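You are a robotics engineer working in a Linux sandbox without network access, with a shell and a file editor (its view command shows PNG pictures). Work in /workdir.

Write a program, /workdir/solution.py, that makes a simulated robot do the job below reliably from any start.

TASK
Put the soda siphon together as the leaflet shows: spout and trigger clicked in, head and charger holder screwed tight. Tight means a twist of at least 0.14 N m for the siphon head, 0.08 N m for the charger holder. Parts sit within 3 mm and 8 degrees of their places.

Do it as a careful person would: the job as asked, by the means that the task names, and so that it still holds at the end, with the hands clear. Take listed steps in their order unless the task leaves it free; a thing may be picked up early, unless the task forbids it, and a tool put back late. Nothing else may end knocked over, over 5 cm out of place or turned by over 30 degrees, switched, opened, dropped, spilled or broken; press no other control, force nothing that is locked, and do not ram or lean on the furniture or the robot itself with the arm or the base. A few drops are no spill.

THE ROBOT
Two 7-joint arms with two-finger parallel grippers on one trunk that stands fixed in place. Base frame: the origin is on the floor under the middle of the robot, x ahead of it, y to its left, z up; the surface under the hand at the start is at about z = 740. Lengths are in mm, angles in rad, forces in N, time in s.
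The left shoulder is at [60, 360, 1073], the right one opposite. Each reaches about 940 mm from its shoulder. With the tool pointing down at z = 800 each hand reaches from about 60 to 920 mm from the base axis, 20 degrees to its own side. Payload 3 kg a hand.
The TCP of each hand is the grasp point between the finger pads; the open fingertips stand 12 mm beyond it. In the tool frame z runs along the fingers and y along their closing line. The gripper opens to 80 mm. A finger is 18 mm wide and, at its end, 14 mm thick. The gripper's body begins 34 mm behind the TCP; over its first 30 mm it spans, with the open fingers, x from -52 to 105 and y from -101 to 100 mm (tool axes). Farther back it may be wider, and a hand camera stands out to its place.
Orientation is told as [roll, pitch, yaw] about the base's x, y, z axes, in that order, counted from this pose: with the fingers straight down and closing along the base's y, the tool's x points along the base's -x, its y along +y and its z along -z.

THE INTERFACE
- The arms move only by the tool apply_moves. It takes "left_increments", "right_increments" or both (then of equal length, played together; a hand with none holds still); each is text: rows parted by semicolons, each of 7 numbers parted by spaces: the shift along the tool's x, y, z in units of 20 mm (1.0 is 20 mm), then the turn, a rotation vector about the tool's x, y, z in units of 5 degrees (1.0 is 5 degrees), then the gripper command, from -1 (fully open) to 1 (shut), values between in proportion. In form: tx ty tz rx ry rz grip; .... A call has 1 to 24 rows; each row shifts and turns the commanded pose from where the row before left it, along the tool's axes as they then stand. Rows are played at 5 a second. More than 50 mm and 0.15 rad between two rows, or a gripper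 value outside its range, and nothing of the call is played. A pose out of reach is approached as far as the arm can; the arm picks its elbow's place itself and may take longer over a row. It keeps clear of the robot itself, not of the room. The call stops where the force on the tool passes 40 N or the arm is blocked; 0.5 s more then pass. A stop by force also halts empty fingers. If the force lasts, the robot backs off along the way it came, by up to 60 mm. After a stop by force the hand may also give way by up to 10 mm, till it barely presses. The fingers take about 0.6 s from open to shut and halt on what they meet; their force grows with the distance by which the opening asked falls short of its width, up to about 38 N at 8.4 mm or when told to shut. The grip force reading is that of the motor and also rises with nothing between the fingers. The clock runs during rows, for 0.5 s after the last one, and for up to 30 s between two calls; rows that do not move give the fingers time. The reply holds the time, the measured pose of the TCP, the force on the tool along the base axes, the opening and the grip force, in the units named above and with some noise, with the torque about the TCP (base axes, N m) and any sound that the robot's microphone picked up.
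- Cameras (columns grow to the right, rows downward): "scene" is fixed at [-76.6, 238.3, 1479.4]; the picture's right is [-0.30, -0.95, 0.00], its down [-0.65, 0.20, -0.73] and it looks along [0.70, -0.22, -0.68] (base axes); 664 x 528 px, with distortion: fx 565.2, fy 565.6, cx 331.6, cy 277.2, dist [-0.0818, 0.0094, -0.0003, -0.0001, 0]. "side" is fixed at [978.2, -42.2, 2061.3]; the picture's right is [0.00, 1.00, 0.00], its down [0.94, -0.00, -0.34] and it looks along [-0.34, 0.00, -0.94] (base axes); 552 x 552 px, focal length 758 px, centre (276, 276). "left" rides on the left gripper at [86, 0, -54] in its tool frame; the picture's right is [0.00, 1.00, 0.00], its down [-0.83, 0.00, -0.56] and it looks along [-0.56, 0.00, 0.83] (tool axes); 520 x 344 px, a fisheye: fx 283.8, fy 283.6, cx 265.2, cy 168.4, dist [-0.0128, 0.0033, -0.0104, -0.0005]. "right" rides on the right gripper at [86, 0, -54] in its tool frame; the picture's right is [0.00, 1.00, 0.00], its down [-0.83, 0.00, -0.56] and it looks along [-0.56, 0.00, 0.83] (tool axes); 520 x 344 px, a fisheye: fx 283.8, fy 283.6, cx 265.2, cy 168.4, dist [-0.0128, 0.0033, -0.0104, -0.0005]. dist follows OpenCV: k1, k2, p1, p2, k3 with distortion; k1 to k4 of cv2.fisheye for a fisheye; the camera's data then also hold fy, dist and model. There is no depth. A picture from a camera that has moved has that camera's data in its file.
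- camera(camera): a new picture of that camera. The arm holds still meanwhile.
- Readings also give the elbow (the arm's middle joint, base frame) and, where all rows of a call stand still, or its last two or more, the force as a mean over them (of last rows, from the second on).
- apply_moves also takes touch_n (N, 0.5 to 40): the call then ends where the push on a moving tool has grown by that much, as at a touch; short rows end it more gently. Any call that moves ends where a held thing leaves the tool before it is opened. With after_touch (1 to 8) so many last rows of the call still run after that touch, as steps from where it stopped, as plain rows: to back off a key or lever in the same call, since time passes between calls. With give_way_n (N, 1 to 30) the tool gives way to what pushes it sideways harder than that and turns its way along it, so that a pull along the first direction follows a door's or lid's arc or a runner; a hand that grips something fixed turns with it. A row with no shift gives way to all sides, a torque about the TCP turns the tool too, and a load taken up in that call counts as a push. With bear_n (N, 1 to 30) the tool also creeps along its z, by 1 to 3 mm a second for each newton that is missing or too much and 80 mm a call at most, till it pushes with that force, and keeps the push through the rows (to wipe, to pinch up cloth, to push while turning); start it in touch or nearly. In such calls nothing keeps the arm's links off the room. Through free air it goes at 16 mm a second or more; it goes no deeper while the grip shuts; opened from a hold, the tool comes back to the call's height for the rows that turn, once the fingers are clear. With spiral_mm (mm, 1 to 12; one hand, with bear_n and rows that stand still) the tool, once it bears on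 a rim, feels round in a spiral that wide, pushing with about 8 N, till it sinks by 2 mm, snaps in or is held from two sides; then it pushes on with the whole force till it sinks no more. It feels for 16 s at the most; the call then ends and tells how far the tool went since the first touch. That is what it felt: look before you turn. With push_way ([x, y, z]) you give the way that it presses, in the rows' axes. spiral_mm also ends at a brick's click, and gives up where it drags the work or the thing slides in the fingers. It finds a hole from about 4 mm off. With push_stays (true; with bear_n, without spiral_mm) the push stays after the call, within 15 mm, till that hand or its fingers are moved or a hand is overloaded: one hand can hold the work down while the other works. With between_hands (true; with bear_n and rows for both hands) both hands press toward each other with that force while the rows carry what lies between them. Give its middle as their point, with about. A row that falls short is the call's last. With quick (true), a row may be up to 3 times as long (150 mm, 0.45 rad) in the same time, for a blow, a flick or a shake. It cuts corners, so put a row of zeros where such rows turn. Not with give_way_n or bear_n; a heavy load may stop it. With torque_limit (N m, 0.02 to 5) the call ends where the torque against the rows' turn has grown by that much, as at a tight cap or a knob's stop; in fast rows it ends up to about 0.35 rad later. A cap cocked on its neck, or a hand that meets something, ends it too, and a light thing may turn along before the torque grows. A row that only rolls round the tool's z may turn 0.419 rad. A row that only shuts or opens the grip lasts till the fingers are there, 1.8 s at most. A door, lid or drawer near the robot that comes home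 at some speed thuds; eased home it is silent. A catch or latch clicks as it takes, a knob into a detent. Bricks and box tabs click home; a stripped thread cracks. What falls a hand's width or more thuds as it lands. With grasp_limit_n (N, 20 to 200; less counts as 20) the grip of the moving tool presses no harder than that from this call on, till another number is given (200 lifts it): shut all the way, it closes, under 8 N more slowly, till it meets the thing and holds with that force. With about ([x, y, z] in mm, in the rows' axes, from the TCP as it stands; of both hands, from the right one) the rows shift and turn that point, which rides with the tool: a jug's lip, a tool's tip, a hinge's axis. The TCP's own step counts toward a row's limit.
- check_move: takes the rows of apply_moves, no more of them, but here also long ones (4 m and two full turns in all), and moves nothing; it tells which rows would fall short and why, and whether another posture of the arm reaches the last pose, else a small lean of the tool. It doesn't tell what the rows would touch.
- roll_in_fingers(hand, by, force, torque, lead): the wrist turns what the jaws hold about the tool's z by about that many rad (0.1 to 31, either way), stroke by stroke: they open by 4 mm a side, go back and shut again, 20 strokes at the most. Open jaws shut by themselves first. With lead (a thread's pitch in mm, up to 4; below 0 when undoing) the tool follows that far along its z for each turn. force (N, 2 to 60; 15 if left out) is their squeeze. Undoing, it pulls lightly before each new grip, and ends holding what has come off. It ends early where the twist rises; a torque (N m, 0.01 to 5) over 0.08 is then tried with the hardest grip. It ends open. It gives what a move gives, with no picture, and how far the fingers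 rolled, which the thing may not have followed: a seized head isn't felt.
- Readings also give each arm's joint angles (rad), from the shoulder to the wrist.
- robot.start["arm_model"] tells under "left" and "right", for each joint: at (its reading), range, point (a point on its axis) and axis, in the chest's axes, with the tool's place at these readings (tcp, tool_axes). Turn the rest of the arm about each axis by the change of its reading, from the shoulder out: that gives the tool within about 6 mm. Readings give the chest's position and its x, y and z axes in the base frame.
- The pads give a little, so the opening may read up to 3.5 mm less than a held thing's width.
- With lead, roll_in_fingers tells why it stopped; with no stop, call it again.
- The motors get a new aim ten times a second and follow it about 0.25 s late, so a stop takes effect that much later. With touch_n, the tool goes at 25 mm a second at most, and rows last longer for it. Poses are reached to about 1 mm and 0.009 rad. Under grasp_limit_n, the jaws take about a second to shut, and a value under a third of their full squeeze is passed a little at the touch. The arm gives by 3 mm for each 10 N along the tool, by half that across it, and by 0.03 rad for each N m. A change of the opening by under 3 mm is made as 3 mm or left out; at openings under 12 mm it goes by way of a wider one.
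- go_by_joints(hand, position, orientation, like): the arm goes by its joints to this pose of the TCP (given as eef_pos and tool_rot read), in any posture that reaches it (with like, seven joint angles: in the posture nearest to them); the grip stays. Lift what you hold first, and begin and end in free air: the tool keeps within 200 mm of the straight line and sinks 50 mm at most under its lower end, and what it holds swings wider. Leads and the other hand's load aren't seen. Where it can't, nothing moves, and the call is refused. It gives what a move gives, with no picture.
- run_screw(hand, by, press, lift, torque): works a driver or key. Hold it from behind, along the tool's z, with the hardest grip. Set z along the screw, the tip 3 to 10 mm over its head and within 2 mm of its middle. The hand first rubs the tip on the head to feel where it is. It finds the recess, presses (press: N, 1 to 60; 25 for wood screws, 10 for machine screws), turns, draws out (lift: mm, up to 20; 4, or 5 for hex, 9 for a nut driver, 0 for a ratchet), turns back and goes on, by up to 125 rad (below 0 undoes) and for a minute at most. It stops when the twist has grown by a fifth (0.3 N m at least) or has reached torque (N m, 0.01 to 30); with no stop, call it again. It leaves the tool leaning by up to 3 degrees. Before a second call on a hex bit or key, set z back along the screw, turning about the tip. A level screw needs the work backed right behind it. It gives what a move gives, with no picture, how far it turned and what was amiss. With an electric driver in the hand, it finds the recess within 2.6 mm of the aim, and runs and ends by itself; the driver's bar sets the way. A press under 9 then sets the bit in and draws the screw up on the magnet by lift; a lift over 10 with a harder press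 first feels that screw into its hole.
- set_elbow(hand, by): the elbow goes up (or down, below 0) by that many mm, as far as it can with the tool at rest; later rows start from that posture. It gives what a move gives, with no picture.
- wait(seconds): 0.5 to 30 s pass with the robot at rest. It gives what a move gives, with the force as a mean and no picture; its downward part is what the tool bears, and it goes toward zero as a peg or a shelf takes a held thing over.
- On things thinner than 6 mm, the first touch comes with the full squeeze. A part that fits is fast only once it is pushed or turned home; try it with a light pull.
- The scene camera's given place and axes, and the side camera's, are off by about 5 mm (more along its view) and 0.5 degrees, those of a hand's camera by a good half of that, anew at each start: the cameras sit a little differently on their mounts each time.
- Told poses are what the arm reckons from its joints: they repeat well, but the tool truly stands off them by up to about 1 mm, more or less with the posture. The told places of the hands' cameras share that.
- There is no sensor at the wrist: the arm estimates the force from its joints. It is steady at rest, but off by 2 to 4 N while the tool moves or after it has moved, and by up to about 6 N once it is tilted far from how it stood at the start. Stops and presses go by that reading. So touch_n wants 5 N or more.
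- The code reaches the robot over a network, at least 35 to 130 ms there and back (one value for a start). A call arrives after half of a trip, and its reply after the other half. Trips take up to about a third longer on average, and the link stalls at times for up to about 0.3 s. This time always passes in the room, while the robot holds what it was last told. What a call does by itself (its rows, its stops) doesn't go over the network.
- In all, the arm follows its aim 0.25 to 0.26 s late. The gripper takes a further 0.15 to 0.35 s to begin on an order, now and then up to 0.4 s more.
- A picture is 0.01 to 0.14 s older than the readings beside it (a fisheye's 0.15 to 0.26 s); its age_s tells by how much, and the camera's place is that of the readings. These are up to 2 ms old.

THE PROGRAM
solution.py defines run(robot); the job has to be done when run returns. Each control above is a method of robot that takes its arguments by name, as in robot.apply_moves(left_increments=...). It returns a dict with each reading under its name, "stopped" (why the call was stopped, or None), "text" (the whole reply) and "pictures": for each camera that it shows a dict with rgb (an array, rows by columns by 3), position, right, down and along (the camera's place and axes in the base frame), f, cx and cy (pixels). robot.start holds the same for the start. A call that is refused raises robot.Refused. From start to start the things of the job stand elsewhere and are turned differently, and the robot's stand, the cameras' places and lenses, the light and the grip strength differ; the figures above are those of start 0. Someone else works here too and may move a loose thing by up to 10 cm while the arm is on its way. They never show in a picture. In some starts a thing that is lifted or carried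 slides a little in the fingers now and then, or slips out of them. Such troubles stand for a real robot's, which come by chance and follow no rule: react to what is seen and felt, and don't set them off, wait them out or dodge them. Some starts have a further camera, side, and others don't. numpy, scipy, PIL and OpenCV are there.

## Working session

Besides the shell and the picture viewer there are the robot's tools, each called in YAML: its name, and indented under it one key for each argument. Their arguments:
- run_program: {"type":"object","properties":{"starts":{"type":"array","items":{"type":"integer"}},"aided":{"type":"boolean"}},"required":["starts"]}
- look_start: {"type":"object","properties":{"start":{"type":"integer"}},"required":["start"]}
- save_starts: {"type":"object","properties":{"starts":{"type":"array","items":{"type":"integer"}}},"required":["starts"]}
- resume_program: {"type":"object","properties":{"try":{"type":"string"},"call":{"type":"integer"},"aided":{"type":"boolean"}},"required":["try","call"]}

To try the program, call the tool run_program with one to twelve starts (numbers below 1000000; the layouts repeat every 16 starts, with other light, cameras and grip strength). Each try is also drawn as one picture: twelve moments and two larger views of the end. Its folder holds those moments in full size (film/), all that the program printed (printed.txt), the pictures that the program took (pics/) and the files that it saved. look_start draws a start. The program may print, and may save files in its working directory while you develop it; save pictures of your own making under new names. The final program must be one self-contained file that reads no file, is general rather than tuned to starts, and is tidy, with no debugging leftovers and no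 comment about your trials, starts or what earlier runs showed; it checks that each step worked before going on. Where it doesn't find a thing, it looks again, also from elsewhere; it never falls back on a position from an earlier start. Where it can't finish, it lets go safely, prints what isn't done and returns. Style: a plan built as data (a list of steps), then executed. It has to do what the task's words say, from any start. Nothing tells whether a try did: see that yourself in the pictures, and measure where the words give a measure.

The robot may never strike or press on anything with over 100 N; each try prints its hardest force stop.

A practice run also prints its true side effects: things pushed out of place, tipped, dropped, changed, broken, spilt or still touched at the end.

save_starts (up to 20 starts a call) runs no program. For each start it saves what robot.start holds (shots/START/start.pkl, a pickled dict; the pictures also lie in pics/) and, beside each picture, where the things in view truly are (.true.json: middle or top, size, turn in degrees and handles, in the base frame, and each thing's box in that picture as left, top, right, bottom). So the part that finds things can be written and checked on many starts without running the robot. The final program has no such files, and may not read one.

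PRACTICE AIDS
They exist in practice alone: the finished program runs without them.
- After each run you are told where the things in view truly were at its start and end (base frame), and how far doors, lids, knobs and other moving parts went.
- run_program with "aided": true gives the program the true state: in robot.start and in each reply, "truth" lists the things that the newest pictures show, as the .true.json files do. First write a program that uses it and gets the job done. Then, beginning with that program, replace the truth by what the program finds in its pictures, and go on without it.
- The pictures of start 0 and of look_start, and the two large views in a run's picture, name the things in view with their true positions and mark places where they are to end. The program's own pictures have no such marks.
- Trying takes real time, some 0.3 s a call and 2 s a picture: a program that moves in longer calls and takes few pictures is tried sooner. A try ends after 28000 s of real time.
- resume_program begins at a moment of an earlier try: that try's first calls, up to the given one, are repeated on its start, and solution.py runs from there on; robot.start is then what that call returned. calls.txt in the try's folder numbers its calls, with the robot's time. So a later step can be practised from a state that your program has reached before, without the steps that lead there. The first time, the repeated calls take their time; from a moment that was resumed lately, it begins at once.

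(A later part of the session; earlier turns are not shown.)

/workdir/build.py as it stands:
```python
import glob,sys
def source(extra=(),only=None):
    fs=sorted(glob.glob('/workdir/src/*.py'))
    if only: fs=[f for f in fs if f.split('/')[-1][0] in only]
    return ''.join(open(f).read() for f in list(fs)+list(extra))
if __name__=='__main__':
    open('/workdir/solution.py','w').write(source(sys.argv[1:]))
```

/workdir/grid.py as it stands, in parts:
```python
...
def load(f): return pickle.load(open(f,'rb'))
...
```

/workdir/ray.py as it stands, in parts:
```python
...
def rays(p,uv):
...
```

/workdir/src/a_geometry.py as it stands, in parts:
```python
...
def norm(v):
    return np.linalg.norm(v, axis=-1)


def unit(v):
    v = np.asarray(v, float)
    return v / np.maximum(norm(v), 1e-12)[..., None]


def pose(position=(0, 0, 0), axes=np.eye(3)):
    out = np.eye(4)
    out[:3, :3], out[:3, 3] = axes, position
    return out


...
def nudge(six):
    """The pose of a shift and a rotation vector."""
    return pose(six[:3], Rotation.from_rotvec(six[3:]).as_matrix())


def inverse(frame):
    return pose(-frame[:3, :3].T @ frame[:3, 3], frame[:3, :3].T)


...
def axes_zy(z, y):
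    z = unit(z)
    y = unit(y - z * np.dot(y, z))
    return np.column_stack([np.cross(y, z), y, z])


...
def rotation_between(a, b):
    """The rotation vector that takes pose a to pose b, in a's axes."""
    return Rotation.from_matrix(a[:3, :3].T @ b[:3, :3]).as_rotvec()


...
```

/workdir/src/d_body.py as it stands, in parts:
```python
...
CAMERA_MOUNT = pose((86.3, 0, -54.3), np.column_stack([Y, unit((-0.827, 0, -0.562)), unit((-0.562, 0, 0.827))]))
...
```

run_program:
  starts: [0,2,3,12]
  aided: true

```text
start 0: the program ran to its end; ended at 80 s after 65 calls; force stops 0; side effects: none; picture: runs/006_start0/film.png
truly, at the start (base frame, mm): siphon bottle middle [427.0, -111.0, 830.0], turned -120.0 degrees; white filler sleeve middle [829.0, 1.0, 771.0], turned -67.0 degrees; orange seal middle [298.0, 92.0, 744.0], turned 74.0 degrees; dip tube middle [635.0, -50.0, 839.0], turned -180.0 degrees; soda charger middle [804.0, -128.0, 772.0], turned -177.0 degrees; siphon head middle [300.0, -86.0, 768.0], turned 92.0 degrees; steel spout middle [537.0, -16.0, 746.0], turned -73.0 degrees; red trigger middle [495.0, 44.0, 747.0], turned 82.0 degrees; charger holder middle [397.0, 15.0, 755.0], turned 147.0 degrees; leaflet middle [612.0, -330.0, 873.0], turned -179.0 degrees; leaflet middle [500.0, -541.0, 873.0], turned 0.0 degrees; drying block middle [690.0, -5.0, 760.0], turned -180.0 degrees
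truly, at the end (base frame, mm): siphon bottle middle [427.0, -111.0, 830.0], turned -120.0 degrees; white filler sleeve middle [829.0, 1.0, 771.0], turned -67.0 degrees; orange seal middle [298.0, 92.0, 744.0], turned 74.0 degrees; dip tube middle [635.0, -50.0, 839.0], turned -180.0 degrees; soda charger middle [804.0, -128.0, 772.0], turned -177.0 degrees; siphon head middle [300.0, -86.0, 768.0], turned 92.0 degrees; steel spout middle [537.0, -16.0, 746.0], turned -73.0 degrees; red trigger middle [495.0, 44.0, 747.0], turned 82.0 degrees; charger holder middle [397.0, 15.0, 755.0], turned 147.0 degrees; drying block middle [690.0, -5.0, 760.0], turned -180.0 degrees
no ik right [ 709.53090084  -30.         1070.8772203 ]
no ik right [ 709.53090084  200.         1070.8772203 ]
no ik right [ 541.2 -112.2 1080. ]
no ik right [ 541.2 -112.2 1080. ]
no ik left [ 709.53090084    0.         1070.8772203 ]
no ik left [ 541.2   47.8 1080. ]
no ik left [ 541.2   47.8 1080. ]

start 2: the program ran to its end; ended at 78 s after 65 calls; force stops 0; side effects: none; picture: runs/006_start2/film.png
truly, at the start (base frame, mm): siphon bottle middle [449.0, -78.0, 830.0], turned -7.0 degrees; white filler sleeve middle [573.0, 82.0, 771.0], turned 54.0 degrees; orange seal middle [565.0, -111.0, 744.0], turned -15.0 degrees; dip tube middle [690.0, 28.0, 839.0], turned 178.0 degrees; soda charger middle [632.0, -47.0, 772.0], turned 53.0 degrees; siphon head middle [562.0, -11.0, 768.0], turned 169.0 degrees; steel spout middle [867.0, -62.0, 746.0], turned -136.0 degrees; red trigger middle [668.0, 121.0, 755.0], turned 153.0 degrees; charger holder middle [478.0, 57.0, 755.0], turned -70.0 degrees; leaflet middle [550.0, -491.0, 873.0], turned 0.0 degrees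; leaflet middle [699.0, -271.0, 873.0], turned 177.0 degrees; drying block middle [747.0, 71.0, 760.0], turned 178.0 degrees
truly, at the end (base frame, mm): siphon bottle middle [449.0, -78.0, 830.0], turned -7.0 degrees; white filler sleeve middle [573.0, 82.0, 771.0], turned 54.0 degrees; orange seal middle [565.0, -111.0, 744.0], turned -15.0 degrees; dip tube middle [690.0, 28.0, 839.0], turned 178.0 degrees; soda charger middle [632.0, -47.0, 772.0], turned 53.0 degrees; siphon head middle [562.0, -11.0, 768.0], turned 169.0 degrees; steel spout middle [867.0, -62.0, 746.0], turned -136.0 degrees; red trigger middle [668.0, 121.0, 755.0], turned 153.0 degrees; charger holder middle [478.0, 57.0, 755.0], turned -70.0 degrees; drying block middle [747.0, 71.0, 760.0], turned 178.0 degrees; leaflet middle [699.0, -271.0, 873.0], turned 177.0 degrees
no ik right [ 709.53090084  -30.         1070.8772203 ]
no ik right [ 709.53090084  200.         1070.8772203 ]
no ik right [ 560.   -97.5 1080. ]
no ik right [ 560.   -97.5 1080. ]
no ik left [ 709.53090084    0.         1070.8772203 ]
no ik left [ 560.    62.5 1080. ]
no ik left [ 560.    62.5 1080. ]

start 3: the program ran to its end; ended at 96 s after 71 calls; force stops 0; side effects: none; picture: runs/006_start3/film.png
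truly, at the start (base frame, mm): siphon bottle middle [502.0, -147.0, 830.0], turned -169.0 degrees; white filler sleeve middle [628.0, -214.0, 771.0], turned -174.0 degrees; orange seal middle [851.0, -56.0, 744.0], turned -63.0 degrees; dip tube middle [608.0, -86.0, 839.0], turned 176.0 degrees; soda charger middle [693.0, -185.0, 772.0], turned -114.0 degrees; siphon head middle [364.0, -129.0, 768.0], turned 18.0 degrees; steel spout middle [589.0, 10.0, 752.0], turned 172.0 degrees; red trigger middle [628.0, -160.0, 747.0], turned -95.0 degrees; charger holder middle [281.0, -49.0, 755.0], turned 65.0 degrees; leaflet middle [697.0, -349.0, 873.0], turned 180.0 degrees; leaflet middle [500.0, -591.0, 873.0], turned 0.0 degrees; drying block middle [666.0, -45.0, 760.0], turned 176.0 degrees
truly, at the end (base frame, mm): siphon bottle middle [502.0, -147.0, 830.0], turned -169.0 degrees; white filler sleeve middle [628.0, -214.0, 771.0], turned -174.0 degrees; orange seal middle [851.0, -56.0, 744.0], turned -63.0 degrees; dip tube middle [608.0, -86.0, 839.0], turned 176.0 degrees; soda charger middle [693.0, -185.0, 772.0], turned -114.0 degrees; siphon head middle [364.0, -129.0, 768.0], turned 18.0 degrees; steel spout middle [589.0, 10.0, 752.0], turned 172.0 degrees; red trigger middle [628.0, -160.0, 747.0], turned -95.0 degrees; charger holder middle [281.0, -49.0, 755.0], turned 65.0 degrees; drying block middle [666.0, -45.0, 760.0], turned 176.0 degrees
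no ik right [ 709.53090084  -30.         1070.8772203 ]
no ik right [ 709.53090084  200.         1070.8772203 ]
no ik left [ 709.53090084    0.         1070.8772203 ]
no ik left [ 560.      6.95 1080.  ]
no ik left [ 560.      6.95 1080.  ]

start 12: the program ran to its end; ended at 77 s after 65 calls; force stops 0; side effects: none; picture: runs/006_start12/film.png
truly, at the start (base frame, mm): siphon bottle middle [636.0, 0.0, 830.0], turned -135.0 degrees; white filler sleeve middle [585.0, -70.0, 771.0], turned -27.0 degrees; orange seal middle [717.0, 37.0, 744.0], turned -91.0 degrees; dip tube middle [679.0, 142.0, 839.0], turned -144.0 degrees; soda charger middle [780.0, 18.0, 772.0], turned -143.0 degrees; siphon head middle [550.0, 79.0, 768.0], turned -38.0 degrees; steel spout middle [589.0, 181.0, 749.0], turned -144.0 degrees; red trigger middle [795.0, 116.0, 747.0], turned 45.0 degrees; charger holder middle [496.0, -119.0, 755.0], turned -85.0 degrees; leaflet middle [949.0, -312.0, 873.0], turned 45.0 degrees; leaflet middle [928.0, -18.0, 873.0], turned -137.0 degrees; drying block middle [697.0, 211.0, 760.0], turned -144.0 degrees
truly, at the end (base frame, mm): siphon bottle middle [636.0, 0.0, 830.0], turned -135.0 degrees; white filler sleeve middle [585.0, -70.0, 771.0], turned -27.0 degrees; orange seal middle [717.0, 37.0, 744.0], turned -91.0 degrees; dip tube middle [679.0, 142.0, 839.0], turned -144.0 degrees; soda charger middle [780.0, 18.0, 772.0], turned -143.0 degrees; siphon head middle [550.0, 79.0, 768.0], turned -38.0 degrees; steel spout middle [589.0, 181.0, 749.0], turned -144.0 degrees; red trigger middle [795.0, 116.0, 747.0], turned 45.0 degrees; charger holder middle [496.0, -119.0, 755.0], turned -85.0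 degrees; drying block middle [697.0, 211.0, 760.0], turned -144.0 degrees
no ik right [ 709.53090084  -30.         1070.8772203 ]
no ik right [ 709.53090084  200.         1070.8772203 ]
no ik right [ 560.    -70.25 1080.  ]
no ik right [ 560.    -70.25 1080.  ]
no ik left [ 709.53090084    0.         1070.8772203 ]
no ik left [ 560.     89.75 1080.  ]
no ik left [ 560.     89.75 1080.  ]
```

```bash
cd /workdir; python3 - <<'EOF'
import build,pickle,time
exec(build.source())
np.set_printoptions(precision=2,suppress=True,linewidth=200)
D=pickle.load(open('runs/006_start0/data.pkl','rb'))
for d in D:
    p=d['pic']; C=pose(p['position'],np.column_stack([p['right'],p['down'],p['along']]))
    M=inverse(d['tool'])@C
    print(d['hand'],d['tag'],d['tool'][:3,3],M[:3,3],C[:3,3]-(d['tool']@CAMERA_MOUNT)[:3,3],np.degrees(rotation_between(CAMERA_MOUNT,M)))
D=pickle.load(open('runs/006_start3/data.pkl','rb'))
ims=[d['pic']['rgb'][:,:,::-1] for d in D][:16]
cv2.imwrite('v/a.png',np.vstack([np.hstack(ims[i:i+4]) for i in range(0,12,4)]))
EOF
```

```text
right survey [ 421.  -260.2 1067.1] [ 86.22   0.4  -54.04] [-0.08  0.4  -0.26] [0.   0.09 0.  ]
right survey [ 709.7 -260.2 1071.4] [ 86.54   0.29 -53.8 ] [-0.45  0.29 -0.33] [-0.01  0.08 -0.02]
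right survey [ 420.9  -29.8 1066.5] [ 86.75   0.34 -53.95] [-0.57  0.34 -0.04] [-0.01  0.11  0.05]
right survey [ 420.5  199.9 1066.8] [ 86.36   0.32 -54.09] [-0.17  0.32 -0.14] [-0.02  0.08  0.02]
right cal [ 541.5 -112.1 1080.2] [ 86.51   0.03 -54.13] [-0.21  0.03 -0.17] [ 0.    0.07 -0.01]
right cal [ 541.2 -112.  1079.8] [ 86.6   -0.15 -54.18] [-0.29  0.2   0.02] [ 0.03  0.02 -0.01]
right cal [ 541.3 -112.4 1079.8] [ 86.14   0.36 -54.42] [-0.22  0.35  0.04] [-0.05  0.07  0.06]
right cal [ 541.2 -112.3 1080.2] [ 85.98   0.12 -54.26] [-0.24  0.16 -0.19] [-0.07 -0.01 -0.  ]
right cal [ 541.6 -112.2 1080.1] [ 86.5    0.35 -54.18] [-0.23  0.35  0.06] [-0.08  0.06 -0.03]
right cal [ 541.5 -112.5 1080.2] [ 86.02   0.24 -54.18] [-0.24  0.29 -0.1 ] [-0.08 -0.02 -0.05]
left survey [ 420.8  479.9 1066.3] [ 86.64  -1.11 -54.53] [-0.15 -1.11  0.38] [ 0.03  0.07 -0.02]
left survey [ 709.5  479.8 1071.1] [ 86.47  -0.79 -54.47] [-0.07 -0.79  0.22] [-0.02  0.04 -0.04]
left survey [ 709.8  240.2 1070.4] [ 86.56  -1.2  -54.64] [-0.06 -1.2   0.42] [-0.08  0.11 -0.01]
left survey [ 420.8  239.9 1066.5] [ 86.5   -1.04 -54.86] [ 0.15 -1.04  0.58] [0.02 0.06 0.02]
left survey [ 421.3    1.1 1067. ] [ 86.81  -1.12 -54.73] [-0.18 -1.12  0.64] [-0.02  0.07 -0.01]
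left cal [ 541.    48.1 1080.1] [ 86.21  -0.91 -54.93] [ 0.09 -0.91  0.63] [-0.02  0.05  0.02]
left cal [ 540.9   47.7 1080.1] [ 85.57  -0.35 -55.18] [ 0.21 -1.06  0.49] [-0.01  0.08  0.06]
left cal [ 541.4   47.5 1080.4] [ 85.56   0.49 -54.79] [-0.01 -1.01  0.06] [ 0.1  -0.05  0.01]
left cal [ 541.2   47.2 1080.3] [ 87.1   -0.55 -54.28] [ 0.11 -0.9   0.32] [-0.06  0.07  0.04]
left cal [ 540.9   47.4 1080.2] [ 86.71  -0.95 -54.66] [-0.03 -0.95  0.54] [ 0.04  0.04 -0.05]
left cal [ 541.2   47.8 1079.7] [ 85.28   0.19 -54.62] [ 0.19 -0.99  0.4 ] [0.02 0.   0.01]
```

View /workdir/v/a.png

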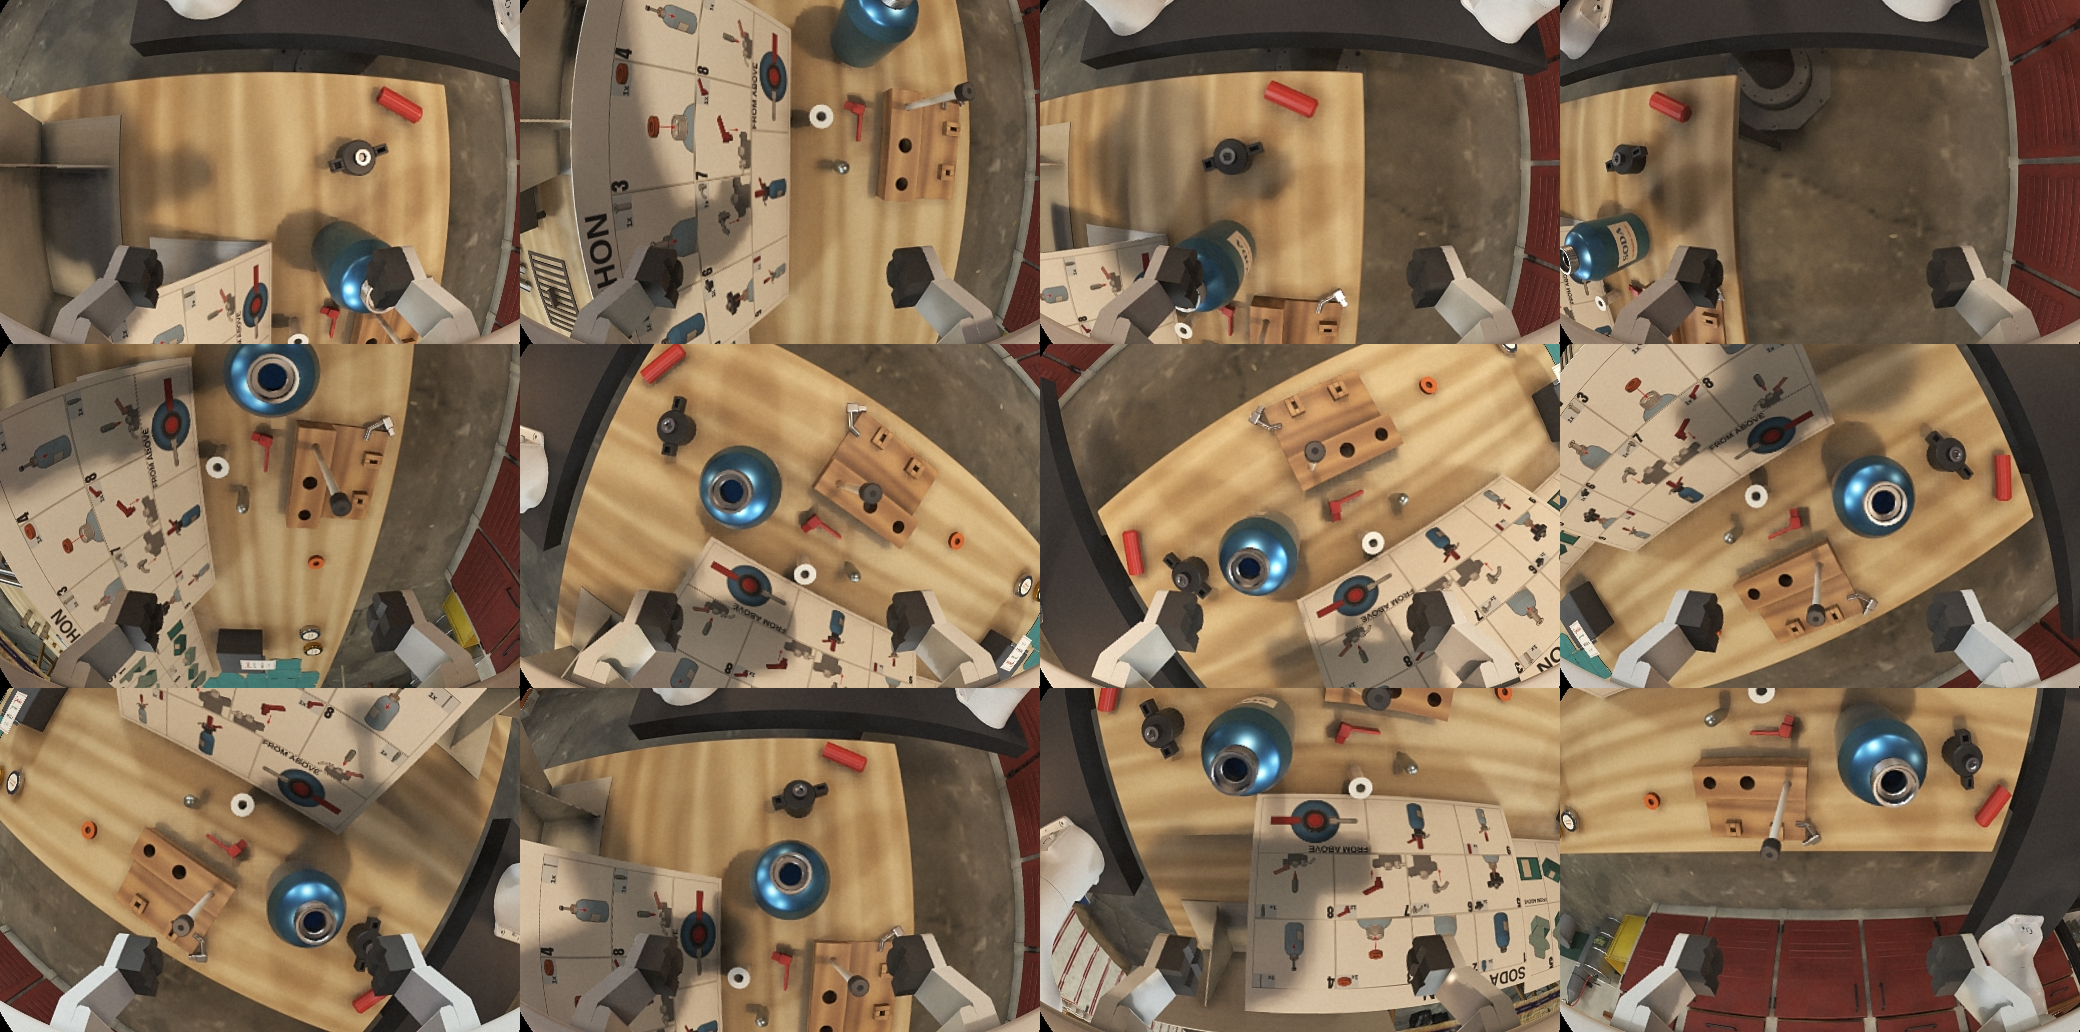

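```bash
cd /workdir; cat > cal0.py <<'EOF'
import build,pickle,time,sys
exec(build.source())
from ray import project,rays
np.set_printoptions(precision=2,suppress=True,linewidth=200)
def local_rays(p,uv):
    q=dict(p); q['right'],q['down'],q['along']=np.eye(3); return rays(q,uv)
def prep(D):
    sift=cv2.SIFT_create(nfeatures=900,contrastThreshold=0.02)
    mask=np.full((344,520),255,np.uint8)
    cv2.fillPoly(mask,[np.array([(0,300),(95,235),(175,235),(175,300),(140,344),(0,344)]),np.array([(520,300),(425,235),(355,235),(355,300),(390,344),(520,344)])],0)
    for d in D:
        p=d['pic']; g=cv2.cvtColor(p['rgb'],cv2.COLOR_RGB2GRAY)
        k,de=sift.detectAndCompute(g,mask)
        d['uv']=np.array([x.pt for x in k])-0.25; d['size']=np.array([x.size for x in k]); d['de']=np.sqrt(de/de.sum(1,keepdims=True)); d['ray']=local_rays(p,d['uv'])
        C=pose(p['position'],axes_zy(p['along'],p['down'])); d['C']=C
    M=[]
    for i,j in itertools.combinations(range(len(D)),2):
        a,b=D[i],D[j]; base=b['C'][:3,3]-a['C'][:3,3]
        if norm(base)<40 or norm(base)>450: continue
        S=a['de']@b['de'].T
        ra,rb=a['ray']@a['C'][:3,:3].T,b['ray']@b['C'][:3,:3].T
        n=unit(np.cross(unit(base),ra))
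        S=np.where(np.abs(n@rb.T)<0.08,S,0)
        best=S.argmax(1); top=np.sort(S,1)[:,-2:]; dd=np.sqrt(np.maximum(2-2*top,0))
        ok=(dd[:,1]<0.75*dd[:,0])&(S.argmax(0)[best]==np.arange(len(best)))&(top[:,1]>0.88)
        for k in np.flatnonzero(ok): M.append((i,k,j,best[k]))
    return np.array(M)
def solve(D,M,sp=0.3,sr=0.0005,intr=False,verbose=True):
    ra=np.array([D[i]['ray'][k] for i,k,_,_ in M]); rb=np.array([D[j]['ray'][k] for _,_,j,k in M])
    sz=np.array([D[i]['size'][k]+D[j]['size'][l] for i,k,j,l in M])/2
    sig=(0.25+0.04*sz)/284
    I,J=M[:,0],M[:,2]; n=len(D); H=np.array([d['hand']=='right' for d in D]).astype(int); C=np.array([d['C'] for d in D])
    def cams(x):
        mt=np.array([nudge(x[:6]*SC),nudge(x[6:12]*SC)])
        c=C@mt[H]; c[:,:3,3]+=np.outer(H-0.5,x[12:15])
        v=x[18:].reshape(n,6); c[:,:3,3]+=v[:,:3]*sp; c[:,:3,:3]=Rotation.from_rotvec(v[:,3:]*sr).as_matrix()@c[:,:3,:3]
        return c
    SC=np.array([1,1,1,.002,.002,.002])
    def lens(r,x):
        if not intr: return r
        th=np.arccos(r[:,2]); t2=th*(1+x[15]*1e-3+x[16]*1e-3*th**2); return np.column_stack([unit(r[:,:2])*np.sin(t2)[:,None],np.cos(t2)])
    def epi(x):
        c=cams(x); a=np.einsum('nab,nb->na',c[I,:3,:3],lens(ra,x)); b=np.einsum('nab,nb->na',c[J,:3,:3],lens(rb,x)); t=unit(c[J,:3,3]-c[I,:3,3])
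        na,nb=np.cross(t,a),np.cross(t,b)
        return np.sum(na*b,1)/np.sqrt(np.sum(na*na,1)+np.sum(nb*nb,1))/sig
    x=np.zeros(18+6*n); prior=np.r_[np.full(12,1/4),np.full(3,1/1.0),np.full(3,1/5),np.ones(6*n)]
    for c in (20,8,4,2,1.5,1.5,1.5,1.5):
        r=epi(x); Jm=np.column_stack([(epi(x+1e-3*e)-r)/1e-3 for e in np.eye(len(x))])
        w=1/(1+(r/c)**2)**2/3
        A=(Jm.T*w)@Jm+np.diag(prior**2); x=x-np.linalg.solve(A,(Jm.T*w)@r+prior**2*x)
    r=epi(x); sd=np.sqrt(np.diag(np.linalg.inv(A)))
    if verbose: print(len(M),'inl',(abs(r)<2).mean().round(2),'med',np.median(abs(r)).round(2),'L',x[:6],'R',x[6:12],'off',x[12:15],'lens',x[15:17],'sd',sd[:3],sd[6:9],'viewrms',x[18:].reshape(n,6).std(0))
    return x,cams(x),r
if __name__=='__main__':
  for s in (0,2,3,12):
    D=pickle.load(open(f'runs/006_start{s}/data.pkl','rb'))
    t=time.time(); M=prep(D); print(s,time.time()-t)
    solve(D,M); solve(D,M,intr=True); solve(D,M,sp=0.05,sr=0.0001); solve(D,M,sp=1,sr=0.002);print(time.time()-t)
EOF
python3 cal0.py
```

```text
0 1.6255359649658203
7878 inl 0.79 med 0.62 L [ 0.97 -4.52  2.46  1.54  1.53 -0.38] R [-0.13 -0.83  1.61  1.24  0.46  2.8 ] off [-0.33  0.19  1.22] lens [0. 0.] sd [0.19 0.26 0.47] [0.16 0.23 0.45] viewrms [0.38 0.27 0.39 0.42 0.34 0.33]
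7878 inl 0.79 med 0.61 L [ 0.9  -4.54  1.86  1.51  1.6  -0.41] R [-0.17 -0.92  0.96  1.11  0.53  2.75] off [-0.33  0.14  1.2 ] lens [-1.99  1.58] sd [0.19 0.26 0.58] [0.16 0.23 0.54] viewrms [0.37 0.28 0.4  0.41 0.37 0.31]
7878 inl 0.79 med 0.67 L [ 0.99 -4.36  2.18  1.6   1.6  -0.37] R [-0.08 -0.75  1.66  1.39  0.37  2.85] off [-0.3   0.49  1.62] lens [0. 0.] sd [0.12 0.18 0.2 ] [0.08 0.15 0.19] viewrms [0.27 0.29 0.15 0.28 0.24 0.16]
7878 inl 0.79 med 0.6 L [ 0.98 -4.58  2.51  1.48  1.37 -0.34] R [-0.05 -0.75  1.01  1.06  0.49  2.55] off [-0.42 -0.28  0.49] lens [0. 0.] sd [0.46 0.53 1.06] [0.45 0.5  1.04] viewrms [0.29 0.23 0.27 0.35 0.22 0.23]
16.87807536125183
2 2.3884854316711426
7039 inl 0.77 med 0.64 L [-1.01  1.33 -0.17  0.99 -0.57  1.  ] R [ 1.22  1.56  0.12 -2.43  1.17 -0.92] off [1.54 0.89 0.32] lens [0. 0.] sd [0.18 0.24 0.47] [0.18 0.25 0.48] viewrms [0.29 0.2  0.54 0.37 0.3  0.29]
7039 inl 0.77 med 0.63 L [-1.05  1.28 -1.26  0.91 -0.52  0.97] R [ 1.19  1.49 -0.98 -2.51  1.22 -0.93] off [1.56 0.81 0.27] lens [-3.04  1.75] sd [0.18 0.24 0.63] [0.18 0.25 0.59] viewrms [0.29 0.21 0.48 0.35 0.29 0.31]
7039 inl 0.77 med 0.69 L [-1.11  1.31 -0.17  1.05 -0.57  0.79] R [ 1.24  1.55  0.27 -2.27  1.19 -0.94] off [1.72 0.89 0.36] lens [0. 0.] sd [0.1  0.16 0.2 ] [0.1  0.17 0.22] viewrms [0.19 0.24 0.19 0.31 0.18 0.16]
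7039 inl 0.77 med 0.61 L [-0.9   1.18 -0.09  0.93 -0.61  1.28] R [ 1.32  1.69 -0.24 -2.44  1.1  -0.83] off [ 0.96  0.76 -0.05] lens [0. 0.] sd [0.45 0.52 1.07] [0.46 0.51 1.06] viewrms [0.33 0.17 0.36 0.22 0.23 0.25]
16.47165012359619
3 2.6950087547302246
9390 inl 0.75 med 0.68 L [ 1.52  0.83  6.35 -1.94  1.15 -2.57] R [0.46 0.54 4.56 1.42 0.69 0.67] off [0.41 1.39 0.67] lens [0. 0.] sd [0.19 0.25 0.46] [0.14 0.19 0.39] viewrms [0.28 0.27 0.48 0.27 0.3  0.38]
9390 inl 0.75 med 0.67 L [ 1.45  0.77  4.67 -1.98  1.2  -2.66] R [0.39 0.58 2.95 1.46 0.77 0.65] off [0.43 1.36 0.62] lens [-4.02  1.4 ] sd [0.2  0.25 0.59] [0.14 0.19 0.5 ] viewrms [0.32 0.27 0.45 0.23 0.3  0.38]
9390 inl 0.75 med 0.72 L [ 1.4   0.95  6.24 -1.86  1.21 -2.76] R [0.42 0.64 4.71 1.53 0.66 0.62] off [0.48 1.67 0.91] lens [0. 0.] sd [0.12 0.15 0.19] [0.08 0.12 0.17] viewrms [0.31 0.31 0.26 0.28 0.31 0.19]
9390 inl 0.75 med 0.66 L [ 1.48  0.87  5.64 -1.99  1.15 -2.39] R [0.63 0.73 3.31 1.4  0.58 0.77] off [0.26 1.03 0.07] lens [0. 0.] sd [0.46 0.52 1.03] [0.35 0.43 0.93] viewrms [0.21 0.2  0.32 0.25 0.24 0.32]
21.5274498462677
12 1.68497633934021
7635 inl 0.76 med 0.63 L [-3.69  0.7   3.43 -2.49  0.55 -2.11] R [ 0.    2.22  4.05  1.41 -2.06  2.11] off [0.48 0.88 0.15] lens [0. 0.] sd [0.18 0.23 0.47] [0.18 0.25 0.47] viewrms [0.2  0.21 0.49 0.27 0.2  0.26]
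7635 inl 0.76 med 0.63 L [-3.68  0.64  2.67 -2.55  0.55 -2.14] R [-0.04  2.09  3.38  1.27 -2.02  2.1 ] off [0.47 0.85 0.26] lens [-2.04  1.17] sd [0.18 0.23 0.56] [0.18 0.26 0.54] viewrms [0.22 0.22 0.49 0.27 0.22 0.27]
7635 inl 0.75 med 0.67 L [-3.73  0.77  3.35 -2.46  0.45 -2.04] R [-0.02  2.33  4.01  1.55 -2.09  2.18] off [0.54 0.92 0.11] lens [0. 0.] sd [0.11 0.15 0.22] [0.11 0.16 0.23] viewrms [0.12 0.17 0.19 0.21 0.16 0.12]
7635 inl 0.76 med 0.63 L [-3.61  0.71  3.27 -2.45  0.58 -2.14] R [ 0.02  2.2   3.74  1.3  -2.    1.99] off [0.28 0.69 0.11] lens [0. 0.] sd [0.44 0.49 1.06] [0.45 0.52 1.06] viewrms [0.26 0.21 0.32 0.2  0.16 0.2 ]
12.401995420455933
```

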